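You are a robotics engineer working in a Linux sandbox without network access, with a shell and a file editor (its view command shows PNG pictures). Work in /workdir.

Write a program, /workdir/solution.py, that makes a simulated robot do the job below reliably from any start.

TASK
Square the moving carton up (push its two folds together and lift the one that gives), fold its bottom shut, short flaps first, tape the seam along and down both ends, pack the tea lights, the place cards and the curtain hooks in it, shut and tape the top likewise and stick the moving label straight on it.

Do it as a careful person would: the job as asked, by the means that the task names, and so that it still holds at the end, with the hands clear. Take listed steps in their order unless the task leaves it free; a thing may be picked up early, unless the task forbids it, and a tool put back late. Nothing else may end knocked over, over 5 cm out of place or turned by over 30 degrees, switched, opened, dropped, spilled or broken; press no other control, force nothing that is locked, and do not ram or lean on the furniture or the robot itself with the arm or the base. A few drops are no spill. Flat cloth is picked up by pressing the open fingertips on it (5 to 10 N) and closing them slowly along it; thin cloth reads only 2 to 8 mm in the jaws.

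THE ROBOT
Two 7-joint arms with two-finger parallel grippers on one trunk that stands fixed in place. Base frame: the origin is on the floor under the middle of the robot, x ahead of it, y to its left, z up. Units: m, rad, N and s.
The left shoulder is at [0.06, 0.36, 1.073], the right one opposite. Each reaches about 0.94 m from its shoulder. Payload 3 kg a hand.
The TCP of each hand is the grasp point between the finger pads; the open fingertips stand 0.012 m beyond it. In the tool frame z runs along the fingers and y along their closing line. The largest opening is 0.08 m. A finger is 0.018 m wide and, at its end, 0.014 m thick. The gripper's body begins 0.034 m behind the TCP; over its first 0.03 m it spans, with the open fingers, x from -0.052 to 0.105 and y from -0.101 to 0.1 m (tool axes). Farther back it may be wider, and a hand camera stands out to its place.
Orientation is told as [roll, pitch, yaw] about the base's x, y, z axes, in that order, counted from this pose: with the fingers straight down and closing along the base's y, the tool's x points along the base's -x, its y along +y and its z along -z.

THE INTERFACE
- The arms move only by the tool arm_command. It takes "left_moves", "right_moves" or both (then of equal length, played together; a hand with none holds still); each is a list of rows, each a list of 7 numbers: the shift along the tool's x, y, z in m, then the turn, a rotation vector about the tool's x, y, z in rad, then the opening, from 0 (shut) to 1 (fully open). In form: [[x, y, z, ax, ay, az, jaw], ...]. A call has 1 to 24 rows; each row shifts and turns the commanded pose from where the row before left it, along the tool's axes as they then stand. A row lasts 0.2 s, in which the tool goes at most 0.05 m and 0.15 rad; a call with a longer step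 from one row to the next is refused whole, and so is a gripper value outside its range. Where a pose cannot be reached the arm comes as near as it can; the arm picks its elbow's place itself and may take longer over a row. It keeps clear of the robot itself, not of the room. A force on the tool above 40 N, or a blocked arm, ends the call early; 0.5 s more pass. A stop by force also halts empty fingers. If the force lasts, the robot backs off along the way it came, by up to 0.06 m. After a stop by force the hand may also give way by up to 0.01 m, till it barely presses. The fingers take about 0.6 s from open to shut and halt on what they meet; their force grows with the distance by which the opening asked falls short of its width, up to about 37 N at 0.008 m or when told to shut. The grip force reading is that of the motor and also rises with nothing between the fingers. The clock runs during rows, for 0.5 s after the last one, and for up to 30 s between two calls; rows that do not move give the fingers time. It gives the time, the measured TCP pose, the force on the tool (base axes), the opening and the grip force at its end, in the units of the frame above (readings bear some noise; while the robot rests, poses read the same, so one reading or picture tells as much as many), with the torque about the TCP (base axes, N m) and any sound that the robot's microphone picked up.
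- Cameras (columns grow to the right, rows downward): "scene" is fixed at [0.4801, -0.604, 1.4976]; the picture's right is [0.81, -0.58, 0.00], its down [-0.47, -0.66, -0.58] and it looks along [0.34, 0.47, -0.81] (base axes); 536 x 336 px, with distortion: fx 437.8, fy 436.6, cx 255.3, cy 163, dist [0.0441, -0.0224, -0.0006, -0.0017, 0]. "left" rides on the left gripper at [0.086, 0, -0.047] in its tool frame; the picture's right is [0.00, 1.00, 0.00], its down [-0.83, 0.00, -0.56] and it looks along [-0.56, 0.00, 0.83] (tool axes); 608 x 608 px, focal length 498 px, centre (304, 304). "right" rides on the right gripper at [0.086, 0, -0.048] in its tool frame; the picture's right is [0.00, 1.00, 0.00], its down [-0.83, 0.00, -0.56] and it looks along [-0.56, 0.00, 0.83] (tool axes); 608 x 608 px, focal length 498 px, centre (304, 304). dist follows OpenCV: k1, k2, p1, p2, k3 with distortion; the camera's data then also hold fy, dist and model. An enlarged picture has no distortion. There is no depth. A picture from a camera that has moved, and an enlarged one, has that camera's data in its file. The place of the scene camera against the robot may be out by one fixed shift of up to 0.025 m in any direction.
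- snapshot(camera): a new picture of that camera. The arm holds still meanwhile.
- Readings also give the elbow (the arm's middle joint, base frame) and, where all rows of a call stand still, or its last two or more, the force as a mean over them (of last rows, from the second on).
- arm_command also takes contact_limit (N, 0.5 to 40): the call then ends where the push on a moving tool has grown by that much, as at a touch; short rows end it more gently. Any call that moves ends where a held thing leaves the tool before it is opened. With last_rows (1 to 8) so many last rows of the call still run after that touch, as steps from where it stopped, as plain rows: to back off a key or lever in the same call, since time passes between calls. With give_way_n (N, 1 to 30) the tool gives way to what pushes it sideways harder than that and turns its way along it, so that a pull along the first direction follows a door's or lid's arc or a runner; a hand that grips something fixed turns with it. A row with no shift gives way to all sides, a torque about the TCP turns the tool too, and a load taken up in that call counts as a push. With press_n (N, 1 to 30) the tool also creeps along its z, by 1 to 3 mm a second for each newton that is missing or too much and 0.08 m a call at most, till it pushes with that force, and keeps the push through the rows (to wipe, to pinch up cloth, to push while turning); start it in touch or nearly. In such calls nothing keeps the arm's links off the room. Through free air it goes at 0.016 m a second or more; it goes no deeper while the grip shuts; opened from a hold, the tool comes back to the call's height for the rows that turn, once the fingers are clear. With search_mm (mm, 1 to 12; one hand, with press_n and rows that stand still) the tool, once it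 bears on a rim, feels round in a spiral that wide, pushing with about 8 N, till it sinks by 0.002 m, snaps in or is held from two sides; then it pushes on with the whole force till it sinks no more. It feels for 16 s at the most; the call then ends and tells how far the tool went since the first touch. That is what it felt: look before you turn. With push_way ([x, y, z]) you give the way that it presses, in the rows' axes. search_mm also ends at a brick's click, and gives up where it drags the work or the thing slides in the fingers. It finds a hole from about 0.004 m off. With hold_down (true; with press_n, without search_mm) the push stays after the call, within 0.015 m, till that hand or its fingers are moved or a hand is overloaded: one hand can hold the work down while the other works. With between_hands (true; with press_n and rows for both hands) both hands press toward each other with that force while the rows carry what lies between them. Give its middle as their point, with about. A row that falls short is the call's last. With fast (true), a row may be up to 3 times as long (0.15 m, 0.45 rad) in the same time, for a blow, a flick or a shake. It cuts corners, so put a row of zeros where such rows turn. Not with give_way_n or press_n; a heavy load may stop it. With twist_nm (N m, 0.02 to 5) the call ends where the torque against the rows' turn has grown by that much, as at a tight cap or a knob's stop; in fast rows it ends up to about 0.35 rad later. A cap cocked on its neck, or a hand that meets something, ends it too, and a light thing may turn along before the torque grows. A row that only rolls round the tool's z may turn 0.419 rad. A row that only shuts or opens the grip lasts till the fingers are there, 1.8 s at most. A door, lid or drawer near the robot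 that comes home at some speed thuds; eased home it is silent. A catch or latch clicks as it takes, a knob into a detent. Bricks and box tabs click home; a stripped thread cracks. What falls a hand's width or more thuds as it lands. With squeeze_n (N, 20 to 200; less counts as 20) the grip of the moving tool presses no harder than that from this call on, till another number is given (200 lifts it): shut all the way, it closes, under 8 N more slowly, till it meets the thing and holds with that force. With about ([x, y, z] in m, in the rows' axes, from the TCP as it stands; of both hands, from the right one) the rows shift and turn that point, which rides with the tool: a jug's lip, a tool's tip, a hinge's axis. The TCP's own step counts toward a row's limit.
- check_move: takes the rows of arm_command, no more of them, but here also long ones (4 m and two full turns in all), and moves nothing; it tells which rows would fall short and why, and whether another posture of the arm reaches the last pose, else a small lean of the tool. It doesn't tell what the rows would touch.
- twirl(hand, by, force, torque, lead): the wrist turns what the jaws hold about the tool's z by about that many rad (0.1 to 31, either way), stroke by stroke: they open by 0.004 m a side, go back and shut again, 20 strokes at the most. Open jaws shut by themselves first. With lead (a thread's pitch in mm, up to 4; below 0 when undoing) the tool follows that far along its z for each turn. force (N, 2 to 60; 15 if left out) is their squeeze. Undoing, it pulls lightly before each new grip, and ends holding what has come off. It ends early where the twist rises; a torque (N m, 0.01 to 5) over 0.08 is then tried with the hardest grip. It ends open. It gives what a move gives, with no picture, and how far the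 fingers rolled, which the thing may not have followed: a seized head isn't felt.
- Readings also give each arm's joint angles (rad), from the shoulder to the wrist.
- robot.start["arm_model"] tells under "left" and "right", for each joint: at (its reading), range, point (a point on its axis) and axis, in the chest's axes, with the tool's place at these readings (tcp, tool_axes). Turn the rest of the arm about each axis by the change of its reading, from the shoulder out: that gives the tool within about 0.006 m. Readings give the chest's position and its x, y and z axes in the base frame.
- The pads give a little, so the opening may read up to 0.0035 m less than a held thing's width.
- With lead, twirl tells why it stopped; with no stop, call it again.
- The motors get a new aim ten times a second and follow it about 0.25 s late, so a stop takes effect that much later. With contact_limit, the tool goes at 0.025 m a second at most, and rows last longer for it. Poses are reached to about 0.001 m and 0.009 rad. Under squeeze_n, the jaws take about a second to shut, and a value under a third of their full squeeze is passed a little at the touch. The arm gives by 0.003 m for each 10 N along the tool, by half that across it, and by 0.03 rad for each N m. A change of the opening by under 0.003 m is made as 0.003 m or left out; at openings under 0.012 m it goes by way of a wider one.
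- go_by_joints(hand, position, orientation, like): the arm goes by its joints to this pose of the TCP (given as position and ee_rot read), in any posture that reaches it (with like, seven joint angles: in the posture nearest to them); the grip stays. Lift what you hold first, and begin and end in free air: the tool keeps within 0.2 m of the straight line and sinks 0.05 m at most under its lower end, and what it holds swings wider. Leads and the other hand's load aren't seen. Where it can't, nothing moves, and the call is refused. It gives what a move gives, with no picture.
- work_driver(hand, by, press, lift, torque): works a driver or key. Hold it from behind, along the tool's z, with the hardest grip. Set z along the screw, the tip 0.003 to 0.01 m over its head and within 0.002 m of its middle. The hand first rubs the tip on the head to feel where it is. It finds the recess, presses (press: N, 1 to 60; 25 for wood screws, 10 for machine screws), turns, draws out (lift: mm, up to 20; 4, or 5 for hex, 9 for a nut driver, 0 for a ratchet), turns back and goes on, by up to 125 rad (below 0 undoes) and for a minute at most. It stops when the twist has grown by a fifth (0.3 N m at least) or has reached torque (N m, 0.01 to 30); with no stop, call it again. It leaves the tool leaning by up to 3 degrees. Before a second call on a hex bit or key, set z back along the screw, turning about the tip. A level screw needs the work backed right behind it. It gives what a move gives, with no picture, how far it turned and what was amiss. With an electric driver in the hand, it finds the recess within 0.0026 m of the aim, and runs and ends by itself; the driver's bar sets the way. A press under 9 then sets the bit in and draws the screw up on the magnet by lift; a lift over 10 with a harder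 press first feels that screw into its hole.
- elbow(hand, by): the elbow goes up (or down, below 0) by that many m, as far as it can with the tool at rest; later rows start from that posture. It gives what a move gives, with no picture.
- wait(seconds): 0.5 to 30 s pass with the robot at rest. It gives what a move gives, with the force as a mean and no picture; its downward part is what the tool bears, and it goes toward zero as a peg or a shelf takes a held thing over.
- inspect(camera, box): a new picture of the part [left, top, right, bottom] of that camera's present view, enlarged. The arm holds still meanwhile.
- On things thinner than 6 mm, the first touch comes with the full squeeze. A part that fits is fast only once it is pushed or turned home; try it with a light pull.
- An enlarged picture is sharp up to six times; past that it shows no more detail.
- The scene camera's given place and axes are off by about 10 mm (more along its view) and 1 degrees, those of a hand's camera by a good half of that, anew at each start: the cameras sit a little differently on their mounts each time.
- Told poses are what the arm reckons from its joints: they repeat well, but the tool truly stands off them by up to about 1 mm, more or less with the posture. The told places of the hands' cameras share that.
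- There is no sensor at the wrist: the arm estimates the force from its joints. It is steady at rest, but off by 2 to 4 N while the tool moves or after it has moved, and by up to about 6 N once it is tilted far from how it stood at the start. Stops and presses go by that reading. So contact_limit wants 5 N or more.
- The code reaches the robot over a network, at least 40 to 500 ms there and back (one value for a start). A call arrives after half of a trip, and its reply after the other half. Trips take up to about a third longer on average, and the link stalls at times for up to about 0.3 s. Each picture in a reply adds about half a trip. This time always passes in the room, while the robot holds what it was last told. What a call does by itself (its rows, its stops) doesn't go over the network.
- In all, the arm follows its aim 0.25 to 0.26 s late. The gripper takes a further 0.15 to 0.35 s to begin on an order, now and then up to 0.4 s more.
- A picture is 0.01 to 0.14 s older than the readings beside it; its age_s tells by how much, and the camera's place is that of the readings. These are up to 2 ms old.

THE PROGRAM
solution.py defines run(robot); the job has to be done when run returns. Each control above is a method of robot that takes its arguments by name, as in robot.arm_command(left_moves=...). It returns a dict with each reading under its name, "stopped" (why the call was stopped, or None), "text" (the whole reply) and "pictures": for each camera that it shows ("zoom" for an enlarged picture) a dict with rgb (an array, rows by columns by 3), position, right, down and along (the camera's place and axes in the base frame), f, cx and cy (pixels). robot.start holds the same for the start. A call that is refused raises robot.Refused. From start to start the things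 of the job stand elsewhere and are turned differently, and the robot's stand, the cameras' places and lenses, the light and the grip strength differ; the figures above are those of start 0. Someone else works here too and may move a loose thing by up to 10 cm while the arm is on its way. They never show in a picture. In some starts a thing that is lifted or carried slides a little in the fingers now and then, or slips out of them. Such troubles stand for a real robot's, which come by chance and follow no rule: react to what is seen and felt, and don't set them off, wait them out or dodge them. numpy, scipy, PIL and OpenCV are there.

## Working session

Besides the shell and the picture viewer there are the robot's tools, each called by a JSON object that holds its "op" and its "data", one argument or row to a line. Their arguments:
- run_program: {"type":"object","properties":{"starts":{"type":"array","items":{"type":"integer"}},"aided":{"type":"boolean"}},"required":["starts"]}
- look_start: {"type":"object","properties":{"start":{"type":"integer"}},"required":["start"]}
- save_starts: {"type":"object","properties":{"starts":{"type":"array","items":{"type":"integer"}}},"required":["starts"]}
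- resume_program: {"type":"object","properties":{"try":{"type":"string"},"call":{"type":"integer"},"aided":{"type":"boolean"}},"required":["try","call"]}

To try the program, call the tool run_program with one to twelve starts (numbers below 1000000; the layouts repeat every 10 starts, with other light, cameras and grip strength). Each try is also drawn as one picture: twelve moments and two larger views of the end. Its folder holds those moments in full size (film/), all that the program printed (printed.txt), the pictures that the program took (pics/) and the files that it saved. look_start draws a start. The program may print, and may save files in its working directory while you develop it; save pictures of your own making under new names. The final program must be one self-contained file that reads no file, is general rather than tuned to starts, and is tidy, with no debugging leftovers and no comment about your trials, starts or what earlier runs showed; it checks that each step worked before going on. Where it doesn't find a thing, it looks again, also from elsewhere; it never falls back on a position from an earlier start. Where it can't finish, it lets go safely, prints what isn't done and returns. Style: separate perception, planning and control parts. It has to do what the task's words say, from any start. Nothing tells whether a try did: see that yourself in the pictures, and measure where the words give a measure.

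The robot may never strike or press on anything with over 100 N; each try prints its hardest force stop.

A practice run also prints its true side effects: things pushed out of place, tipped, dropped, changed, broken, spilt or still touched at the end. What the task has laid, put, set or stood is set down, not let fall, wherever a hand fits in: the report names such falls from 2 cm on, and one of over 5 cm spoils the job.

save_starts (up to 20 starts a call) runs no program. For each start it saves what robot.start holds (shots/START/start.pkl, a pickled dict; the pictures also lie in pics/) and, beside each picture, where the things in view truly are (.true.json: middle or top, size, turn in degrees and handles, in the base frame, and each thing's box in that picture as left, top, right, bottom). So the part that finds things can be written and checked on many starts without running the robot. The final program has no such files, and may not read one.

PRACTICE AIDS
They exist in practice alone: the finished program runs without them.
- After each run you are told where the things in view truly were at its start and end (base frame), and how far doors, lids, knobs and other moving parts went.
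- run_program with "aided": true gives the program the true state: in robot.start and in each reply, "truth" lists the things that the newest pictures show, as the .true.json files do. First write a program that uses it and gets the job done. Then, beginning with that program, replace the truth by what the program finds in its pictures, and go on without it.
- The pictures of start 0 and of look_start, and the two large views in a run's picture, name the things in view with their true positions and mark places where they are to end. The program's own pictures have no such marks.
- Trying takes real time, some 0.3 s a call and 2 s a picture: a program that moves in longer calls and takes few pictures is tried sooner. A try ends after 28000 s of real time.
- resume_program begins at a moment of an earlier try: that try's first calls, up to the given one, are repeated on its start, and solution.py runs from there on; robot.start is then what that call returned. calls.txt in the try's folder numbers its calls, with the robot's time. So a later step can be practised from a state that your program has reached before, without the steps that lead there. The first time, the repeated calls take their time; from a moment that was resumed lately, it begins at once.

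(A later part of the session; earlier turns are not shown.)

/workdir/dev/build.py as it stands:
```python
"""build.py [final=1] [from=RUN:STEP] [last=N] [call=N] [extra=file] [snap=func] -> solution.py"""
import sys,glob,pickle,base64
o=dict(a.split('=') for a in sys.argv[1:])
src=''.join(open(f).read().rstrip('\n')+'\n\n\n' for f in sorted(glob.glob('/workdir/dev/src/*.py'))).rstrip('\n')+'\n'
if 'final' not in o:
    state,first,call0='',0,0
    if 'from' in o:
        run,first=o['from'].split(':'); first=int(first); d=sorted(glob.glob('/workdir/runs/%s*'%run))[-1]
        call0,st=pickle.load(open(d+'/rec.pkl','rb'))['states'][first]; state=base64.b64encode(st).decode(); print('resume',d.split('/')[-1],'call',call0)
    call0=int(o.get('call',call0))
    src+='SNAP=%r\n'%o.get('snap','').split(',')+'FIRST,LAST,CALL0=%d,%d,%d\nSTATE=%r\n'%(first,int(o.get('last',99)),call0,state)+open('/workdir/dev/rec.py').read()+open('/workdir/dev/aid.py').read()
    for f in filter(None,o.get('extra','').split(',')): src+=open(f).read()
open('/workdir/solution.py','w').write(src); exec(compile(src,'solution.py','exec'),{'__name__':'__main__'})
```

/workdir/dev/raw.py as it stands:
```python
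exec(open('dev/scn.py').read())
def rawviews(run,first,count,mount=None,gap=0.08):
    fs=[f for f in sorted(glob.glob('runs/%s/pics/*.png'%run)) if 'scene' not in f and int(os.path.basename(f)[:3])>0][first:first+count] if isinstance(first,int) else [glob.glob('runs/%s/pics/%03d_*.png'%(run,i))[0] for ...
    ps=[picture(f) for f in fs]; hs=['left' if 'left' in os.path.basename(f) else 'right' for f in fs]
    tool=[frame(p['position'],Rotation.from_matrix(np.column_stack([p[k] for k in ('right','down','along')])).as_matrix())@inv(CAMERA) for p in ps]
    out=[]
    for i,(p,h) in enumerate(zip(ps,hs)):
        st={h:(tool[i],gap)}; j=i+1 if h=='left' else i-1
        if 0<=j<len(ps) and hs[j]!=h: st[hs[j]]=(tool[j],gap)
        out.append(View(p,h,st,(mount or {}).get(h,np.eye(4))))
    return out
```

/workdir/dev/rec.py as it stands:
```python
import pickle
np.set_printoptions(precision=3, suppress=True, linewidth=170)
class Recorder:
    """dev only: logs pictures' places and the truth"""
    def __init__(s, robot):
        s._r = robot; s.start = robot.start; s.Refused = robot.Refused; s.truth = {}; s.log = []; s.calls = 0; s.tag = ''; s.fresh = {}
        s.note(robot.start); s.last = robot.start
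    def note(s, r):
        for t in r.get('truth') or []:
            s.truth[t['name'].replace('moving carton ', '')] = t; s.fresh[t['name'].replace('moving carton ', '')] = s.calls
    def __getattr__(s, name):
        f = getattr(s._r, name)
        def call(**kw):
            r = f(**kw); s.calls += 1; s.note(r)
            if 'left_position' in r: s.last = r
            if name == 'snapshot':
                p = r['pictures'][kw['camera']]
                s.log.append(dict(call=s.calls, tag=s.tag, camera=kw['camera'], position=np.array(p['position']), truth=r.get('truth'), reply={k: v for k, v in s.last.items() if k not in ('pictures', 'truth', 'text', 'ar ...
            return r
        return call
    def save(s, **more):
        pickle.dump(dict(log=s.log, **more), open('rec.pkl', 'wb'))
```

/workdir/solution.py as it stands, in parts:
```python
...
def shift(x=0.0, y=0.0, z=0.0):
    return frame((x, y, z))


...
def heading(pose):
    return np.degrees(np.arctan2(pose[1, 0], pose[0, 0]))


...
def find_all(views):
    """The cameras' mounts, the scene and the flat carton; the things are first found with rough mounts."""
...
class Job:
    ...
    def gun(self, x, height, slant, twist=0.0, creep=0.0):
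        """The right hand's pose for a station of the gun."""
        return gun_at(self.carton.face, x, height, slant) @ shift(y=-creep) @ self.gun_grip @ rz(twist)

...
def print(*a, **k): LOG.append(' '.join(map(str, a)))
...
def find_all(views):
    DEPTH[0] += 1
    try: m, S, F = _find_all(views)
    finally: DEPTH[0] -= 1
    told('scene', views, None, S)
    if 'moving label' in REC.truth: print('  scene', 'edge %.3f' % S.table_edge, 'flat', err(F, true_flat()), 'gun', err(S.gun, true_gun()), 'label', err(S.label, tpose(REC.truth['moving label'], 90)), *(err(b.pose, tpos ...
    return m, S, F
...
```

```bash
cd /workdir; sed -n 250,300p dev/src/1b_finders.py; cat dev/src/1a_views.py
```

```text
    def slipped(values):
        return hand @ frame(values[:3]) @ ry(values[3]) @ inv(grip)

    shape, guess = replace(SHAPES['plate side'], colour=None), hand @ inv(grip)
    slips = list(itertools.product(span(-0.03, 0.03, 0.004), [0], span(-0.012, 0.028, 0.004), span(-21, 21, 1.5)))
    scores = search(views, shape.at(guess), np.array([slipped(values) for values in slips]) @ inv(guess), 3)
    values = refine(views, lambda values: shape.at(slipped(values)), (0.02, 0.001, 0.008, 10), (), (6, 4, 3, 2, 2),
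                    np.array(slips[np.argmax(scores)]))
    require(views, 'tape gun', shape.at(slipped(values)), (), 0.4)
    return slipped(values * (1, 0, 1, 1))


def fit_carton(views, carton, reaches):
    def changed_by(values):
        return replace(carton, pose=slid(carton.pose, values), corner=carton.corner + values[3],
                       upper=tuple(carton.upper + values[4:]))

    spread = [0.01, 0.01, 5, 3] + [6 if flap in carton.loose_flaps else 0.01 for flap in FLAPS]
    return changed_by(refine(views, lambda values: Shape.of(changed_by(values).boxes()), spread, (), reaches))


def find_carton(views, guess):
    """The carton near a guess; two views also tell a flap that stands quite otherwise."""
    def worth(carton):
        return merit(views, Shape.of(carton.boxes()), (), 2)

    shape = Shape.of(replace(guess, pose=np.eye(4)).boxes())
    poses = [guess.pose, *candidates(views, shape, guess.pose, 0.025, 10, 2),
             *candidates(views, shape, guess.pose, 0.12, 30, 2)]
    carton = max((fit_carton(views, replace(guess, pose=pose), (8, 6, 4)) for pose in poses), key=worth)
    if len(views) > 1:
        carton = max([carton] + [fit_carton(views, replace(carton, corner=carton.corner + change), (6, 4, 3))
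                                 for change in (-5, 5)], key=worth)
        for flap in FLAPS[::-1]:
            if flap in carton.loose_flaps:
                other = max((carton.folded({flap: angle}) for angle in span(-40, 84, 4)), key=worth)
                carton = other if worth(other) > worth(carton) + 5 else carton
    carton = fit_carton(views, carton, (4, 3, 2, 2))
    distance, angle = apart(carton.pose, guess.pose)
    require(views, 'carton', Shape.of(carton.boxes()), (), 0.25 if distance < 0.015 and angle < 5 else 0.36)
    return carton
# ---------------------------------------------------------------------------
# Perception: laying the edges of a model onto pictures
# ---------------------------------------------------------------------------

# Each colour as the logarithms of red and of blue against green, and the level of green.
PALETTE = {'teal': (-0.40, 0.03, 135), 'white': (0.04, -0.11, 215), 'yellow': (0.16, -0.85, 200),
           'dark': (0.04, -0.04, 80), 'brown': (0.24, -0.36, 135), 'red': (0.90, -0.15, 80),
           'orange': (0.45, -0.70, 125)}


@lru_cache(maxsize=None)
def box_edges(size, step=0.004):
    """Points along the edges of a box, each with a second point a little farther along."""
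    half, pairs = np.array(size) / 2, []
    for axis in range(3):
        count = min(int(size[axis] / step), 60)
        along = np.outer((np.arange(count) + 0.5) / max(count, 1) * 2 - 1, np.eye(3)[axis])
        for signs in itertools.product((-1, 1), repeat=2):
            points = (np.insert(signs, axis, 0) + along) * half
            pairs.append(np.stack([points, points + 0.001 * np.eye(3)[axis]], axis=1))
    return np.vstack(pairs)


def ring(pose, radius):
    """The same for a circle round the z axis of a pose."""
    angles = np.linspace(0, 360, int(1600 * radius), endpoint=False)[:, None] + (0, 1)
    return apply(pose, np.stack([radius * cos(angles), radius * sin(angles), 0 * angles], axis=-1))


def line(first, last):
    """The same for a straight line."""
    points = np.linspace(first, last, max(2, round(norm(np.subtract(last, first)) / 0.004 + 0.1)))
    return np.stack([points, points + 0.001 * unit(points[-1] - points[0])], axis=1)


@dataclass
class Shape:
    """The edges that a thing shows, the boxes that may hide them, and points that have its colour."""

    edges: np.ndarray
    solids: list
    colour: str = None
    spots: np.ndarray = None

    @classmethod
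    def of(cls, boxes, *lines, **paint):
        return cls(np.vstack([apply(box.pose, box_edges(box.size)) for box in boxes] + list(lines)), boxes, **paint)

    def at(self, pose):
        return Shape(apply(pose, self.edges), [Box(pose @ box.pose, box.size) for box in self.solids],
                     self.colour, self.colour and apply(pose, self.spots))


class View:
    """A picture of a hand's camera, with the place that it was taken from."""

    DIRECTIONS = 12

    def __init__(self, picture, hand, hands, mount, scale=1.0):
        self.hand = hand
        self.rgb = cv2.resize(np.ascontiguousarray(picture['rgb'], np.uint8), None, fx=scale, fy=scale,
                              interpolation=cv2.INTER_AREA)
        self.f, self.centre = scale * picture['f'], scale * np.array([picture['cx'], picture['cy']]) - 0.5
        axes = np.column_stack([picture[name] for name in ('right', 'down', 'along')])
        self.told = frame(picture['position'], Rotation.from_matrix(axes).as_matrix())
        self.remount(mount)
        self.robot = [Box(box.pose, tuple(np.add(box.size, 0.006))) for state in hands.values()
                      for box in hand_boxes(*state) if box.distance(place(self.told)) > 0.02]
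        self.tones = cv2.GaussianBlur(np.log(self.rgb.astype(np.float32) + 20), (0, 0), 0.7)
        self._edge_maps = {}

    def remount(self, mount):
        self.pose = self.told @ mount
        self.inverse = inv(self.pose)
        self.eye = place(self.pose)

    def pixels(self, points):
        local = apply(self.inverse, points)
        return self.centre + self.f * local[..., :2] / np.maximum(local[..., 2:], 1e-3)

    def rays(self, pixels):
        """The directions of pixels, in the camera's axes."""
        return unit(np.insert((np.reshape(pixels, (-1, 2)) - self.centre) / self.f, 2, 1, axis=1))

    def clear_of(self, points, solids):
        """Which points have none of the solids before them."""
        clear = np.ones(len(points), bool)
        for box in solids:
            inverse, half = inv(box.pose), np.array(box.size)[:, None] / 2 - 0.00015
            start = apply(inverse, points[clear]).T
            way = apply(inverse, self.eye)[:, None] - start + 1e-12
            first, second = (-half - start) / way, (half - start) / way
            enter, leave = np.minimum(first, second).max(axis=0), np.maximum(first, second).min(axis=0)
            clear[clear] = np.maximum(enter, 0) >= np.minimum(leave, 1)
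        return clear

    @cached_property
    def free(self):
        """The pixels that show no hand and are not at the picture's rim."""
        mask = np.zeros(self.rgb.shape[:2], np.uint8)
        mask[4:-4, 4:-4] = 1
        for box in self.robot:
            points = apply(box.pose, box_edges(box.size)[:, 0])
            points = points[apply(self.inverse, points)[:, 2] > 0.02]
            if len(points):
                cv2.fillConvexPoly(mask, cv2.convexHull(self.pixels(points).astype(np.int32)), 0)
        return mask > 0

    def lookup(self, pixels):
        """The rows and columns of pixels; those outside the picture go to its rim."""
        columns, rows = np.moveaxis(np.clip(np.rint(pixels), 0, np.array(self.rgb.shape[1::-1]) - 1).astype(int), -1, 0)
        return rows, columns

    def sees(self, points, solids=()):
        """Which points lie in the picture with no solid and no hand before them."""
        seen = self.free[self.lookup(self.pixels(points))]
        seen[seen] = self.clear_of(points[seen], solids)
        return seen

    @cached_property
    def colours(self):
        """For each pixel the number of the nearest colour of the palette."""
        red, green, blue = np.moveaxis(np.log(cv2.GaussianBlur(self.rgb, (0, 0), 1.5).astype(np.float32) + 5), -1, 0)
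        return np.argmin([(red - green - r) ** 2 + (blue - green - b) ** 2 + 0.2 * (green - float(np.log(level))) ** 2
                          for r, b, level in PALETTE.values()], axis=0).astype(np.uint8)

    def coloured(self, points, colour):
        where = self.lookup(self.pixels(points))
        return (self.colours[where] == list(PALETTE).index(colour)) & self.free[where]

    def sample(self, image, pixels):
        pixels = np.asarray(pixels, np.float32)
        grid = pixels.reshape(len(pixels), -1, 2)
        values = cv2.remap(image, grid, None, cv2.INTER_LINEAR, borderMode=cv2.BORDER_REPLICATE)
        return values.reshape(*pixels.shape[:-1], -1)

    def edge_maps(self, blur):
        """For each direction, how much more plainly than by chance the pixels lie near an edge across it.

        To save memory, the maps hold hundredths in bytes, and the more blurred ones every second pixel.
        """
        if blur not in self._edge_maps:
            tones, every, maps = cv2.GaussianBlur(self.tones, (0, 0), 0.8), 1 if blur < 3 else 2, []
            gx, gy = (cv2.Sobel(tones, -1, *order) / 8 for order in ((1, 0), (0, 1)))
            xx, xy, yy = (np.einsum('ijk,ijk->ij', a, b) for a, b in ((gx, gx), (gx, gy), (gy, gy)))
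            for angle in np.arange(self.DIRECTIONS) * 180 / self.DIRECTIONS:
                c, s = float(cos(angle)), float(sin(angle))
                across = np.maximum(c * c * xx + 2 * c * s * xy + s * s * yy, 0)
                strength = np.maximum(np.sqrt(across) - 1.5 * np.sqrt(np.maximum(xx + yy - across, 0)) - 0.006, 0)
                plain = self.free * strength / (strength + 0.03)
                excess = (cv2.GaussianBlur(plain, (0, 0), blur) - cv2.blur(plain, (12 * blur + 1,) * 2)) * blur ** 0.5
                maps.append(np.rint(np.clip(100 * excess * self.free, -127, 127)[::every, ::every]).astype(np.int8))
            self._edge_maps[blur] = np.stack(maps), every
        return self._edge_maps[blur]

    def agreement(self, edges, blur):
        """How well each edge point lies on an edge of the picture."""
        (maps, every), pixels = self.edge_maps(blur), self.pixels(edges)
        along = pixels[..., 1, :] - pixels[..., 0, :]
        direction = np.rint(np.arctan2(-along[..., 0], along[..., 1]) * self.DIRECTIONS / np.pi).astype(int)
        rows, columns = self.lookup(pixels[..., 0, :] + (every - 1) / 2)
        return maps[direction % self.DIRECTIONS, rows // every, columns // every] / 100

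    def nearest_edges(self, edges, reach):
        """For each edge point a pixel on the picture's edge within reach, the way across it and its plainness."""
        pixels, ahead = self.pixels(edges).swapaxes(0, 1)
        along = unit(ahead - pixels + 1e-9)
        across, offsets = along[:, ::-1] * (1, -1), np.arange(-reach - 2, reach + 2.1, 0.5)
        tones = sum(self.sample(self.tones, (pixels + step * along)[:, None] + offsets[:, None] * across[:, None])
                    for step in (-2, -1, 0, 1, 2)) / 5
        slope = norm(tones[:, 2:] - tones[:, :-2], axis=-1)
        before, middle, after = slope[:, :-2], slope[:, 1:-1], slope[:, 2:]
        plainness = np.maximum(middle - 0.012, 0)
        plainness = (middle >= before) * (middle > after) * plainness / (plainness + 0.03)
        best = np.arange(len(edges)), np.argmax(plainness * np.exp(-(offsets[2:-2] / reach) ** 2), axis=1)
        fraction = (after - before)[best] / np.maximum((2 * middle - before - after)[best], 1e-6) / 4
        found = offsets[2:-2][best[1]] + np.clip(fraction, -0.25, 0.25)
        return pixels + found[:, None] * across, across, plainness[best]


def shown(view, shape, others):
    return view.sees(shape.edges[:, 0], [*shape.solids, *others])


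def changed(points, changes):
    """Points after each of some changes of pose, in portions."""
    for part in np.array_split(changes, len(changes) * points.size // 100000 + 1):
        moved = points.reshape(-1, 3) @ part[:, :3, :3].swapaxes(1, 2) + part[:, None, :3, 3]
        yield moved.reshape(len(part), *points.shape)


def cover(views, shape, changes):
    """How many of a shape's spots show its colour after each change of its pose."""
    return np.concatenate([sum(view.coloured(spots, shape.colour).sum(axis=1) for view in views)
                           for spots in changed(shape.spots, changes)])


def search(views, shape, changes, blur, count=120):
    """How well a shape's edges agree with the pictures after each change of its pose."""
    scores, edges = np.zeros(len(changes)), shape.edges[::len(shape.edges) // count + 1]
    for view in views:
        outer = edges[view.clear_of(edges[:, 0], shape.solids)]
        scores += np.concatenate([view.agreement(moved, blur).sum(axis=1) for moved in changed(outer, changes)])
    return scores


def slides(pose, reach, step, turn, turn_step):
    """Changes that slide a pose over the table and turn it about the vertical."""
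    spots = [spot for spot in itertools.product(span(-reach, reach, step), repeat=2) if np.hypot(*spot) < reach + step]
    turns = np.array([frame(place(pose)) @ rz(angle) @ frame(-place(pose)) for angle in span(-turn, turn, turn_step)])
    changes = np.repeat(turns[None], len(spots), axis=0)
    changes[:, :, :2, 3] += np.array(spots)[:, None]
    return changes.reshape(-1, 4, 4)


def merit(views, shape, others, blur):
    """How well a shape agrees with the pictures; an edge that does not show counts against it."""
    return sum((view.agreement(shape.edges[shown(view, shape, others)], blur) - 0.1).sum() for view in views)


def support(views, shape, others):
    """The share of a shape's edges in view that the pictures bear out."""
    hits = []
    for view in views:
        edges = shape.edges[shown(view, shape, others)]
        if len(edges):
            found, _, plainness = view.nearest_edges(edges, 2)
            hits.extend(plainness * (norm(found - view.pixels(edges[:, 0]), axis=1) < 1.5))
    return np.sum(hits) / (len(hits) + 20)


def refine(views, model, spread, others, reaches=(5, 3, 2, 2), start=None):
    """The values for which a model's edges lie best on those of the pictures.

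    The model makes a shape from the values; the spread tells how far from 0 each is likely to be.
    """
    spread = np.array(spread, float)
    values = np.zeros(len(spread)) if start is None else start
    for reach in reaches:
        shape, pairs = model(values), []
        for view in views:
            seen = shown(view, shape, others)
            if seen.any():
                pairs.append((view, seen, *view.nearest_edges(shape.edges[seen], reach)))

        def misses(values):
            points = model(values).edges[:, 0]
            return np.concatenate([[]] + [((view.pixels(points[seen]) - found) * across).sum(axis=1)
                                          for view, seen, found, across, _ in pairs])

        miss, plainness = misses(values), np.concatenate([[]] + [pair[-1] for pair in pairs])
        slopes = np.column_stack([(misses(values + step) - miss) * 100 for step in np.diag(spread) / 100])
        step = np.zeros(len(values))
        for _ in range(8):
            weights = 0.1 * plainness / (1 + ((miss + slopes @ step) / (0.35 * reach)) ** 2)
            step = -np.linalg.solve(slopes.T * weights @ slopes + np.eye(len(step)),
                                    slopes.T * weights @ miss + values / spread)
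        values = values + step * spread
    return values
```

```bash
cd /workdir; export OMP_NUM_THREADS=1 OPENBLAS_NUM_THREADS=1
python3 dev/build.py final=1
cat > dev/t56.py <<'EOF'
import sys,time
exec(open('dev/raw.py').read())
for run in sys.argv[1:]:
    t=time.time()
    try:
        m,sc,flat=find_all(rawviews(run,0,12))
        f=lambda p:'(%.3f %.3f %.0f)'%(p[0,3],p[1,3],heading(p))
        print(run,'flat',f(flat),'board',f(sc.board.pose),'label',f(sc.label),'gun',f(sc.gun@shift(-0.0512,-0.1431)),*[f(b.pose) for b in sc.packs.values()],'edge %.3f'%sc.table_edge,'%.0fs'%(time.time()-t),flush=True)
    except Trouble as e: print(run,e)
EOF
(python3 dev/t56.py 113_start100 113_start101 113_start102 113_start103 > /tmp/a.txt 2>&1 &
python3 dev/t56.py 113_start104 113_start105 113_start106 113_start107 > /tmp/b.txt 2>&1; wait); cat /tmp/a.txt /tmp/b.txt; ls runs/113_start100; python3 dev/lint.py | grep -v 'top\|unused local'; awk 'length>120' solution.py | wc -l
```

```text
113_start100 flat (0.732 -0.207 -4) board (0.770 0.147 1) label (0.850 0.138 1) gun (0.748 -0.507 -101) (0.656 0.070 -7) (0.635 0.190 87) (0.720 0.186 96) edge 0.556 15s
113_start101 flat (0.732 -0.222 -3) board (0.783 0.132 2) label (0.863 0.125 3) gun (0.761 -0.554 -118) (0.671 0.052 -6) (0.646 0.171 88) (0.732 0.169 97) edge 0.556 16s
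113_start102 flat (0.756 -0.310 -0) board (0.766 0.045 -0) label (0.846 0.035 -0) gun (0.774 -0.631 -90) (0.651 -0.030 -8) (0.631 0.090 86) (0.716 0.085 95) edge 0.558 15s
113_start103 flat (0.725 -0.258 7) board (0.784 0.144 -4) label (0.863 0.128 -4) gun (0.732 -0.559 -96) (0.664 0.077 -12) (0.652 0.198 82) (0.737 0.187 -89) edge 0.557 15s
113_start104 flat (0.792 -0.354 -4) board (0.813 -0.000 5) label (0.893 -0.003 5) gun (0.799 -0.641 -83) (0.706 -0.086 -3) (0.675 0.032 -89) (0.760 0.035 100) edge 0.607 15s
113_start105 flat (0.736 -0.158 11) board (0.793 0.196 3) label (0.872 0.190 3) gun (0.748 -0.438 -114) (0.681 0.115 -5) (0.655 0.234 -91) (0.740 0.233 -82) edge 0.556 16s
113_start106 flat (0.749 -0.224 22) board (0.780 0.138 3) label (0.860 0.132 3) gun (0.772 -0.496 -81) (0.669 0.058 -5) (0.643 0.177 89) (0.728 0.176 98) edge 0.558 16s
113_start107 flat (0.723 -0.317 -8) board (0.770 0.049 4) label (0.850 0.044 4) gun (0.750 -0.613 -67) (0.660 -0.034 -4) (0.632 0.084 -90) (0.717 0.085 -81) edge 0.556 15s
calls.txt
film
film.png
pics
printed.txt
solution.py
unused ['run']
long lines 0 of 2189
0
```

{"op": "run_program", "data": {
  "starts": [108,109,110,111,112,113,114,115],
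  "aided": false
}}

```text
start 108: the program ran to its end; ended at 1144 s after 416 calls; force stops 0; side effects: none; picture: runs/117_start108/film.png
truly, at the start (base frame, m): moving carton middle [0.71, -0.219, 0.742], turned -95.0 degrees; tea lights middle [0.635, 0.021, 0.77], turned -7.0 degrees; moving carton inside top [0.666, -0.215, 0.823], turned -95.0 degrees; place cards middle [0.614, 0.14, 0.764], turned -93.0 degrees; curtain hooks middle [0.699, 0.136, 0.766], turned -84.0 degrees; moving label middle [0.83, 0.088, 0.824], turned -89.0 degrees; moving carton back bottom flap middle [0.606, -0.37, 0.751], turned to 0.0 degrees (shut 90.0, open 0.0); moving carton front bottom flap middle [0.619, -0.211, 0.742], turned to 0.0 degrees (shut 90.0, open 0.0); moving carton left bottom flap middle [0.626, -0.181, 0.748], turned to 0.0 degrees (shut 90.0, open 0.0); moving carton right bottom flap middle [0.607, -0.4, 0.745], turned to -0.0 degrees (shut 90.0, open 0.0); black felt board middle [0.749, 0.097, 0.744], turned -89.0 degrees; moving carton back wall middle [0.697, -0.378, 0.751], turned to 178.0 degrees (shut 90.0, open 0.0); moving carton left wall middle [0.713, -0.188, 0.748], turned to 2.0 degrees (shut 90.0, open 0.0); label feeder middle [0.856, 0.088, 0.786], turned -89.0 degrees; moving carton right wall middle [0.694, -0.408, 0.745], turned to 2.0 degrees (shut 90.0, open 0.0); moving carton back top flap middle [0.788, -0.386, 0.751], turned to 0.0 degrees (shut 90.0, open 0.0)
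truly, at the end (base frame, m): moving carton middle [0.654, -0.141, 0.792], turned 3.0 degrees; moving label middle [0.656, -0.183, 0.845], turned -87.0 degrees; moving carton back top flap middle [0.654, -0.264, 0.843], turned to 90.0 degrees (shut 90.0, open 0.0); moving carton left top flap middle [0.584, -0.228, 0.839], turned to 89.9 degrees (shut 90.0, open 0.0); moving carton front top flap middle [0.656, -0.181, 0.843], turned to 90.2 degrees (shut 90.0, open 0.0)
truly, parts that move: moving carton back bottom flap turns from 90 (shut) to 0 (open) degrees: 0 at the start, -4.7 to 90.3 on the way, 90 at the end; moving carton front bottom flap turns from 90 (shut) to 0 (open) degrees: 0 at the start, -0.2 to 90.3 on the way, 90 at the end; moving carton left bottom flap turns from 90 (shut) to 0 (open) degrees: 0 at the start, 0 to 98.6 on the way, 89.7 at the end; moving carton right bottom flap turns from 90 (shut) to 0 (open) degrees: -0 at the start, -0 to 97.4 on the way, 89.7 at the end; moving carton back wall turns from 90 (shut) to 0 (open) degrees: 178 at the start, 45 to 178 on the way, 87.9 at the end; moving carton left wall turns from 90 (shut) to 0 (open) degrees: 2 at the start, 2 to 135 on the way, 92.1 at the end; moving carton right wall turns from 90 (shut) to 0 (open) degrees: 2 at the start, 2 to 135 on the way, 92.1 at the end; moving carton back top flap turns from 90 (shut) to 0 (open) degrees: 0 at the start, -59.4 to 90.3 on the way, 90 at the end
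Could not lay the tape gun aside: the arm stopped: stopped in row 5 (right hand): the held thing left the tool; the commanded pose is now the measured one
The carton is packed, taped and labelled.

start 109: the program ran to its end; ended at 983 s after 418 calls; force stops 0; side effects: none; picture: runs/117_start109/film.png
truly, at the start (base frame, m): moving carton middle [0.725, -0.131, 0.742], turned -89.0 degrees; tea lights middle [0.657, 0.054, 0.77], turned -5.0 degrees; moving carton inside top [0.68, -0.131, 0.823], turned -89.0 degrees; place cards middle [0.631, 0.172, 0.764], turned -91.0 degrees; curtain hooks middle [0.716, 0.172, 0.766], turned -82.0 degrees; moving label middle [0.848, 0.129, 0.824], turned -87.0 degrees; moving carton back bottom flap middle [0.637, -0.292, 0.751], turned to 0.0 degrees (shut 90.0, open 0.0); moving carton right bottom flap middle [0.641, -0.322, 0.745], turned to -0.0 degrees (shut 90.0, open 0.0); black felt board middle [0.768, 0.135, 0.744], turned -87.0 degrees; moving carton front bottom flap middle [0.633, -0.132, 0.742], turned to 0.0 degrees (shut 90.0, open 0.0); moving carton left bottom flap middle [0.637, -0.102, 0.748], turned to 0.0 degrees (shut 90.0, open 0.0); moving carton back wall middle [0.728, -0.29, 0.751], turned to 178.0 degrees (shut 90.0, open 0.0); moving carton right wall middle [0.728, -0.321, 0.745], turned to 2.0 degrees (shut 90.0, open 0.0)
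truly, at the end (base frame, m): moving carton middle [0.643, -0.11, 0.792], turned 16.0 degrees; place cards middle [0.666, -0.188, 0.758], turned -78.0 degrees; curtain hooks middle [0.669, -0.202, 0.79], turned -78.0 degrees; moving label middle [0.848, 0.129, 0.824], turned -87.0 degrees; moving carton back top flap middle [0.674, -0.24, 0.87], turned to 48.7 degrees (shut 90.0, open 0.0); moving carton left top flap middle [0.594, -0.21, 0.84], turned to 88.6 degrees (shut 90.0, open 0.0); moving carton front top flap middle [0.652, -0.141, 0.868], turned to 51.5 degrees (shut 90.0, open 0.0); moving carton back wall middle [0.682, -0.269, 0.792], turned to 88.1 degrees (shut 90.0, open 0.0); moving carton right top flap middle [0.731, -0.169, 0.84], turned to 88.7 degrees (shut 90.0, open 0.0); moving carton left wall middle [0.555, -0.22, 0.792], turned to 91.9 degrees (shut 90.0, open 0.0); red tape gun middle [0.755, -0.295, 0.767], turned 13.0 degrees; moving carton right wall middle [0.77, -0.16, 0.792], turned to 91.9 degrees (shut 90.0, open 0.0); moving carton right bottom flap middle [0.731, -0.169, 0.745], turned to 89.7 degrees (shut 90.0, open 0.0); moving carton front bottom flap middle [0.654, -0.149, 0.742], turned to 90.0 degrees (shut 90.0, open 0.0)
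truly, parts that move: moving carton back bottom flap turns from 90 (shut) to 0 (open) degrees: 0 at the start, -6 to 90.3 on the way, 90 at the end; moving carton right bottom flap turns from 90 (shut) to 0 (open) degrees: -0 at the start, -0 to 97.1 on the way, 89.7 at the end; moving carton front bottom flap turns from 90 (shut) to 0 (open) degrees: 0 at the start, -0.3 to 90.3 on the way, 90 at the end; moving carton left bottom flap turns from 90 (shut) to 0 (open) degrees: 0 at the start, 0 to 97.1 on the way, 89.7 at the end; moving carton back wall turns from 90 (shut) to 0 (open) degrees: 178 at the start, 45 to 178 on the way, 88.1 at the end; moving carton right wall turns from 90 (shut) to 0 (open) degrees: 2 at the start, 2 to 135 on the way, 91.9 at the end; moving carton back top flap turns from 90 (shut) to 0 (open) degrees: 0 at the start, -59.9 to 84.4 on the way, 48.7 at the end; moving carton left wall turns from 90 (shut) to 0 (open) degrees: 2 at the start, 2 to 135 on the way, 91.9 at the end
Could not tape the top: the arm stopped: stopped in row 10 (right hand): the held thing left the tool; the commanded pose is now the measured one
Could not tape the top: the hand cannot get at the gun
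Could not tape the top: the hand cannot get at the gun
Could not tape the top: the hand cannot get at the gun
Could not tape the top: the hand cannot get at the gun
Could not tape the top: the hand cannot get at the gun
Not done: tape the top; put the tape gun back; stick the label on

start 110: the program ran to its end; ended at 1125 s after 400 calls; force stops 0; side effects: none; picture: runs/117_start110/film.png
truly, at the start (base frame, m): moving carton middle [0.738, -0.127, 0.742], turned -94.0 degrees; tea lights middle [0.657, 0.07, 0.77], turned -7.0 degrees; moving carton inside top [0.693, -0.124, 0.823], turned -94.0 degrees; place cards middle [0.636, 0.19, 0.764], turned -93.0 degrees; curtain hooks middle [0.721, 0.186, 0.766], turned -84.0 degrees; moving label middle [0.851, 0.138, 0.824], turned -89.0 degrees; moving carton back bottom flap middle [0.637, -0.281, 0.751], turned to 0.0 degrees (shut 90.0, open 0.0); moving carton right bottom flap middle [0.639, -0.311, 0.745], turned to -0.0 degrees (shut 90.0, open 0.0); moving carton back wall middle [0.728, -0.286, 0.751], turned to 178.0 degrees (shut 90.0, open 0.0); moving carton front bottom flap middle [0.647, -0.121, 0.742], turned to 0.0 degrees (shut 90.0, open 0.0); moving carton left bottom flap middle [0.652, -0.091, 0.748], turned to 0.0 degrees (shut 90.0, open 0.0); black felt board middle [0.771, 0.147, 0.744], turned -89.0 degrees; moving carton left wall middle [0.74, -0.097, 0.748], turned to 2.0 degrees (shut 90.0, open 0.0); moving carton back top flap middle [0.819, -0.292, 0.751], turned to 0.0 degrees (shut 90.0, open 0.0); label feeder middle [0.877, 0.138, 0.786], turned -89.0 degrees; moving carton front top flap middle [0.829, -0.132, 0.742], turned to 0.0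 degrees (shut 90.0, open 0.0)
truly, at the end (base frame, m): moving carton middle [0.662, -0.144, 0.792], turned -2.0 degrees; moving label middle [0.666, -0.186, 0.845], turned -93.0 degrees; moving carton back top flap middle [0.657, -0.267, 0.843], turned to 90.0 degrees (shut 90.0, open 0.0); moving carton left top flap middle [0.587, -0.223, 0.839], turned to 89.9 degrees (shut 90.0, open 0.0); moving carton front top flap middle [0.66, -0.185, 0.843], turned to 90.2 degrees (shut 90.0, open 0.0)
truly, parts that move: moving carton back bottom flap turns from 90 (shut) to 0 (open) degrees: 0 at the start, -5.7 to 90.3 on the way, 90 at the end; moving carton right bottom flap turns from 90 (shut) to 0 (open) degrees: -0 at the start, -0 to 96.8 on the way, 89.7 at the end; moving carton back wall turns from 90 (shut) to 0 (open) degrees: 178 at the start, 45 to 178 on the way, 90.2 at the end; moving carton front bottom flap turns from 90 (shut) to 0 (open) degrees: 0 at the start, -0.1 to 90.3 on the way, 90 at the end; moving carton left bottom flap turns from 90 (shut) to 0 (open) degrees: 0 at the start, 0 to 97.3 on the way, 89.7 at the end; moving carton left wall turns from 90 (shut) to 0 (open) degrees: 2 at the start, 2 to 135 on the way, 89.8 at the end; moving carton back top flap turns from 90 (shut) to 0 (open) degrees: 0 at the start, -59.1 to 90.3 on the way, 90 at the end; moving carton front top flap turns from 90 (shut) to 0 (open) degrees: 0 at the start, -59.4 to 90.3 on the way, 90.2 at the end
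The carton is packed, taped and labelled.

start 111: the program ran to its end; ended at 1142 s after 402 calls; force stops 0; side effects: none; picture: runs/117_start111/film.png
truly, at the start (base frame, m): moving carton middle [0.736, -0.14, 0.742], turned -93.0 degrees; tea lights middle [0.671, 0.054, 0.77], turned -6.0 degrees; moving carton inside top [0.692, -0.137, 0.823], turned -93.0 degrees; place cards middle [0.646, 0.173, 0.764], turned -92.0 degrees; curtain hooks middle [0.732, 0.171, 0.766], turned -83.0 degrees; moving label middle [0.864, 0.126, 0.824], turned -88.0 degrees; moving carton back bottom flap middle [0.636, -0.295, 0.751], turned to 0.0 degrees (shut 90.0, open 0.0); moving carton right bottom flap middle [0.639, -0.325, 0.745], turned to -0.0 degrees (shut 90.0, open 0.0); moving carton front bottom flap middle [0.645, -0.135, 0.742], turned to 0.0 degrees (shut 90.0, open 0.0); black felt board middle [0.783, 0.133, 0.744], turned -88.0 degrees; moving carton left bottom flap middle [0.65, -0.105, 0.748], turned to 0.0 degrees (shut 90.0, open 0.0); moving carton back wall middle [0.728, -0.3, 0.751], turned to 178.0 degrees (shut 90.0, open 0.0); label feeder middle [0.889, 0.127, 0.786], turned -88.0 degrees; moving carton right wall middle [0.726, -0.33, 0.745], turned to 2.0 degrees (shut 90.0, open 0.0); moving carton left wall middle [0.738, -0.11, 0.748], turned to 2.0 degrees (shut 90.0, open 0.0)
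truly, at the end (base frame, m): moving carton middle [0.661, -0.144, 0.792], turned 0.0 degrees; moving label middle [0.662, -0.186, 0.845], turned -90.0 degrees; moving carton back top flap middle [0.655, -0.267, 0.843], turned to 90.0 degrees (shut 90.0, open 0.0); moving carton left top flap middle [0.586, -0.227, 0.839], turned to 89.9 degrees (shut 90.0, open 0.0); moving carton front top flap middle [0.66, -0.185, 0.843], turned to 90.2 degrees (shut 90.0, open 0.0)
truly, parts that move: moving carton back bottom flap turns from 90 (shut) to 0 (open) degrees: 0 at the start, -4.2 to 90.3 on the way, 90 at the end; moving carton right bottom flap turns from 90 (shut) to 0 (open) degrees: -0 at the start, -0 to 97.8 on the way, 89.7 at the end; moving carton front bottom flap turns from 90 (shut) to 0 (open) degrees: 0 at the start, 0 to 90.3 on the way, 90 at the end; moving carton left bottom flap turns from 90 (shut) to 0 (open) degrees: 0 at the start, 0 to 97.6 on the way, 89.7 at the end; moving carton back wall turns from 90 (shut) to 0 (open) degrees: 178 at the start, 45 to 178 on the way, 88.1 at the end; moving carton right wall turns from 90 (shut) to 0 (open) degrees: 2 at the start, 2 to 135 on the way, 91.9 at the end; moving carton left wall turns from 90 (shut) to 0 (open) degrees: 2 at the start, 2 to 135 on the way, 91.9 at the end; moving carton back top flap turns from 90 (shut) to 0 (open) degrees: 0 at the start, -59.7 to 90.3 on the way, 90 at the end
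The carton is packed, taped and labelled.

start 112: the program ran to its end; ended at 1163 s after 414 calls; force stops 0; side effects: none; picture: runs/117_start112/film.png
truly, at the start (base frame, m): moving carton middle [0.755, -0.23, 0.742], turned -90.0 degrees; tea lights middle [0.65, -0.03, 0.77], turned -8.0 degrees; moving carton inside top [0.71, -0.23, 0.823], turned -90.0 degrees; place cards middle [0.63, 0.09, 0.764], turned -94.0 degrees; curtain hooks middle [0.715, 0.085, 0.766], turned -85.0 degrees; moving label middle [0.845, 0.035, 0.824], turned -90.0 degrees; moving carton front bottom flap middle [0.664, -0.23, 0.742], turned to 0.0 degrees (shut 90.0, open 0.0); moving carton left bottom flap middle [0.667, -0.2, 0.748], turned to 0.0 degrees (shut 90.0, open 0.0); moving carton back bottom flap middle [0.664, -0.39, 0.751], turned to 0.0 degrees (shut 90.0, open 0.0); moving carton right bottom flap middle [0.667, -0.42, 0.745], turned to -0.0 degrees (shut 90.0, open 0.0); black felt board middle [0.765, 0.045, 0.744], turned -90.0 degrees; moving carton left wall middle [0.755, -0.2, 0.748], turned to 2.0 degrees (shut 90.0, open 0.0); moving carton back wall middle [0.755, -0.39, 0.751], turned to 178.0 degrees (shut 90.0, open 0.0); moving carton right wall middle [0.755, -0.421, 0.745], turned to 2.0 degrees (shut 90.0, open 0.0); label feeder middle [0.871, 0.035, 0.786], turned -90.0 degrees
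truly, at the end (base frame, m): moving carton middle [0.657, -0.162, 0.792], turned -3.0 degrees; moving label middle [0.66, -0.204, 0.845], turned -93.0 degrees; moving carton back top flap middle [0.65, -0.285, 0.843], turned to 90.0 degrees (shut 90.0, open 0.0); moving carton left top flap middle [0.581, -0.24, 0.839], turned to 89.9 degrees (shut 90.0, open 0.0); moving carton front top flap middle [0.655, -0.203, 0.843], turned to 90.2 degrees (shut 90.0, open 0.0)
truly, parts that move: moving carton front bottom flap turns from 90 (shut) to 0 (open) degrees: 0 at the start, -0.6 to 90.3 on the way, 90 at the end; moving carton left bottom flap turns from 90 (shut) to 0 (open) degrees: 0 at the start, 0 to 98.3 on the way, 89.7 at the end; moving carton back bottom flap turns from 90 (shut) to 0 (open) degrees: 0 at the start, -4 to 90.3 on the way, 90 at the end; moving carton right bottom flap turns from 90 (shut) to 0 (open) degrees: -0 at the start, -0 to 98.5 on the way, 89.7 at the end; moving carton left wall turns from 90 (shut) to 0 (open) degrees: 2 at the start, 2 to 135 on the way, 89.9 at the end; moving carton back wall turns from 90 (shut) to 0 (open) degrees: 178 at the start, 45 to 178 on the way, 90.1 at the end; moving carton right wall turns from 90 (shut) to 0 (open) degrees: 2 at the start, 2 to 135 on the way, 89.9 at the end; moving carton back top flap turns from 90 (shut) to 0 (open) degrees: 0 at the start, -60.5 to 90.3 on the way, 90 at the end
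The carton is packed, taped and labelled.

start 113: the program ran to its end; ended at 1126 s after 401 calls; force stops 0; side effects: none; picture: runs/117_start113/film.png
truly, at the start (base frame, m): moving carton middle [0.714, -0.177, 0.742], turned -83.0 degrees; tea lights middle [0.664, 0.078, 0.77], turned -12.0 degrees; moving carton inside top [0.67, -0.183, 0.823], turned -83.0 degrees; place cards middle [0.652, 0.199, 0.764], turned -98.0 degrees; curtain hooks middle [0.736, 0.189, 0.766], turned -89.0 degrees; moving label middle [0.863, 0.13, 0.824], turned -94.0 degrees; moving carton back bottom flap middle [0.642, -0.347, 0.751], turned to 0.0 degrees (shut 90.0, open 0.0); moving carton right bottom flap middle [0.65, -0.376, 0.745], turned to -0.0 degrees (shut 90.0, open 0.0); moving carton front bottom flap middle [0.624, -0.188, 0.742], turned to 0.0 degrees (shut 90.0, open 0.0); moving carton back wall middle [0.733, -0.336, 0.751], turned to 178.0 degrees (shut 90.0, open 0.0); black felt board middle [0.784, 0.145, 0.744], turned -94.0 degrees; moving carton left bottom flap middle [0.624, -0.158, 0.748], turned to 0.0 degrees (shut 90.0, open 0.0); moving carton right wall middle [0.737, -0.366, 0.745], turned to 2.0 degrees (shut 90.0, open 0.0); moving carton left wall middle [0.711, -0.147, 0.748], turned to 2.0 degrees (shut 90.0, open 0.0); label feeder middle [0.889, 0.128, 0.786], turned -94.0 degrees; moving carton back top flap middle [0.824, -0.325, 0.751], turned to 0.0 degrees (shut 90.0, open 0.0)
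truly, at the end (base frame, m): moving carton middle [0.654, -0.14, 0.792], turned -1.0 degrees; moving label middle [0.655, -0.183, 0.845], turned -92.0 degrees; moving carton back top flap middle [0.646, -0.263, 0.843], turned to 90.0 degrees (shut 90.0, open 0.0); moving carton front top flap middle [0.653, -0.181, 0.843], turned to 90.2 degrees (shut 90.0, open 0.0); moving carton left top flap middle [0.578, -0.222, 0.839], turned to 89.9 degrees (shut 90.0, open 0.0)
truly, parts that move: moving carton back bottom flap turns from 90 (shut) to 0 (open) degrees: 0 at the start, -4 to 90.3 on the way, 90 at the end; moving carton right bottom flap turns from 90 (shut) to 0 (open) degrees: -0 at the start, -0 to 96.9 on the way, 89.7 at the end; moving carton front bottom flap turns from 90 (shut) to 0 (open) degrees: 0 at the start, -0.1 to 90.3 on the way, 90 at the end; moving carton back wall turns from 90 (shut) to 0 (open) degrees: 178 at the start, 45 to 178 on the way, 88.2 at the end; moving carton left bottom flap turns from 90 (shut) to 0 (open) degrees: 0 at the start, 0 to 98.4 on the way, 89.7 at the end; moving carton right wall turns from 90 (shut) to 0 (open) degrees: 2 at the start, 2 to 135 on the way, 91.8 at the end; moving carton left wall turns from 90 (shut) to 0 (open) degrees: 2 at the start, 2 to 135 on the way, 91.8 at the end; moving carton back top flap turns from 90 (shut) to 0 (open) degrees: 0 at the start, -59.9 to 90.3 on the way, 90 at the end
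The carton is packed, taped and labelled.

start 114: the program ran to its end; ended at 1220 s after 423 calls; force stops 0; side effects: none; picture: runs/117_start114/film.png
truly, at the start (base frame, m): moving carton middle [0.797, -0.275, 0.742], turned -94.0 degrees; tea lights middle [0.705, -0.086, 0.77], turned -3.0 degrees; moving carton inside top [0.752, -0.272, 0.823], turned -94.0 degrees; place cards middle [0.674, 0.031, 0.764], turned -89.0 degrees; curtain hooks middle [0.759, 0.034, 0.766], turned -80.0 degrees; moving label middle [0.893, -0.003, 0.824], turned -85.0 degrees; moving carton back bottom flap middle [0.695, -0.428, 0.751], turned to 0.0 degrees (shut 90.0, open 0.0); moving carton right bottom flap middle [0.697, -0.459, 0.745], turned to -0.0 degrees (shut 90.0, open 0.0); black felt board middle [0.812, -0.001, 0.744], turned -85.0 degrees; moving carton front bottom flap middle [0.705, -0.269, 0.742], turned to 0.0 degrees (shut 90.0, open 0.0); moving carton left bottom flap middle [0.711, -0.239, 0.748], turned to 0.0 degrees (shut 90.0, open 0.0); moving carton back wall middle [0.786, -0.435, 0.751], turned to 178.0 degrees (shut 90.0, open 0.0); label feeder middle [0.919, -0.001, 0.786], turned -85.0 degrees; moving carton left wall middle [0.799, -0.245, 0.748], turned to 2.0 degrees (shut 90.0, open 0.0)
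truly, at the end (base frame, m): moving carton middle [0.675, -0.201, 0.792], turned 0.0 degrees; moving label middle [0.676, -0.242, 0.845], turned -90.0 degrees; moving carton back top flap middle [0.669, -0.324, 0.843], turned to 90.0 degrees (shut 90.0, open 0.0); moving carton left top flap middle [0.601, -0.284, 0.839], turned to 89.9 degrees (shut 90.0, open 0.0); moving carton front top flap middle [0.675, -0.242, 0.843], turned to 90.2 degrees (shut 90.0, open 0.0)
truly, parts that move: moving carton back bottom flap turns from 90 (shut) to 0 (open) degrees: 0 at the start, -3.2 to 90.3 on the way, 90 at the end; moving carton right bottom flap turns from 90 (shut) to 0 (open) degrees: -0 at the start, -0 to 97.6 on the way, 89.7 at the end; moving carton front bottom flap turns from 90 (shut) to 0 (open) degrees: 0 at the start, -0.4 to 90.3 on the way, 90 at the end; moving carton left bottom flap turns from 90 (shut) to 0 (open) degrees: 0 at the start, 0 to 98.7 on the way, 89.7 at the end; moving carton back wall turns from 90 (shut) to 0 (open) degrees: 178 at the start, 45 to 178 on the way, 88 at the end; moving carton left wall turns from 90 (shut) to 0 (open) degrees: 2 at the start, 2 to 135 on the way, 92 at the end; moving carton back top flap turns from 90 (shut) to 0 (open) degrees: 0 at the start, -59.8 to 90.3 on the way, 90 at the end; moving carton front top flap turns from 90 (shut) to 0 (open) degrees: 0 at the start, -58.2 to 90.3 on the way, 90.2 at the end
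The carton is packed, taped and labelled.

start 115: the program ran to its end; ended at 1184 s after 417 calls; force stops 0; side effects: none; picture: runs/117_start115/film.png
truly, at the start (base frame, m): moving carton middle [0.721, -0.081, 0.742], turned -79.0 degrees; tea lights middle [0.681, 0.113, 0.77], turned -5.0 degrees; moving carton inside top [0.677, -0.089, 0.823], turned -79.0 degrees; place cards middle [0.655, 0.232, 0.764], turned -91.0 degrees; curtain hooks middle [0.74, 0.231, 0.766], turned -82.0 degrees; moving label middle [0.872, 0.188, 0.824], turned -87.0 degrees; moving carton front bottom flap middle [0.632, -0.098, 0.742], turned to 0.0 degrees (shut 90.0, open 0.0); moving carton left bottom flap middle [0.63, -0.067, 0.748], turned to 0.0 degrees (shut 90.0, open 0.0); moving carton back bottom flap middle [0.662, -0.255, 0.751], turned to 0.0 degrees (shut 90.0, open 0.0); moving carton left wall middle [0.716, -0.051, 0.748], turned to 2.0 degrees (shut 90.0, open 0.0); moving carton back wall middle [0.752, -0.238, 0.751], turned to 178.0 degrees (shut 90.0, open 0.0); black felt board middle [0.792, 0.194, 0.744], turned -87.0 degrees; moving carton left top flap middle [0.801, -0.034, 0.748], turned to 0.0 degrees (shut 90.0, open 0.0); label feeder middle [0.898, 0.19, 0.786], turned -87.0 degrees; moving carton front top flap middle [0.811, -0.063, 0.742], turned to 0.0 degrees (shut 90.0, open 0.0); moving carton back top flap middle [0.841, -0.22, 0.751], turned to 0.0 degrees (shut 90.0, open 0.0)
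truly, at the end (base frame, m): moving carton middle [0.674, -0.14, 0.792], turned -2.0 degrees; moving label middle [0.68, -0.182, 0.845], turned -92.0 degrees; moving carton back top flap middle [0.677, -0.263, 0.843], turned to 90.0 degrees (shut 90.0, open 0.0); moving carton left top flap middle [0.604, -0.218, 0.839], turned to 89.9 degrees (shut 90.0, open 0.0); moving carton front top flap middle [0.673, -0.181, 0.843], turned to 90.2 degrees (shut 90.0, open 0.0)
truly, parts that move: moving carton front bottom flap turns from 90 (shut) to 0 (open) degrees: 0 at the start, -1.4 to 90.3 on the way, 90 at the end; moving carton left bottom flap turns from 90 (shut) to 0 (open) degrees: 0 at the start, 0 to 97.6 on the way, 89.7 at the end; moving carton back bottom flap turns from 90 (shut) to 0 (open) degrees: 0 at the start, -5.4 to 90.3 on the way, 90 at the end; moving carton left wall turns from 90 (shut) to 0 (open) degrees: 2 at the start, 2 to 135 on the way, 87.7 at the end; moving carton back wall turns from 90 (shut) to 0 (open) degrees: 178 at the start, 45 to 178 on the way, 92.3 at the end; moving carton left top flap turns from 90 (shut) to 0 (open) degrees: 0 at the start, 0 to 97.9 on the way, 89.9 at the end; moving carton front top flap turns from 90 (shut) to 0 (open) degrees: 0 at the start, -59.1 to 90.3 on the way, 90.2 at the end; moving carton back top flap turns from 90 (shut) to 0 (open) degrees: 0 at the start, -59.6 to 90.3 on the way, 90 at the end
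The carton is packed, taped and labelled.
```

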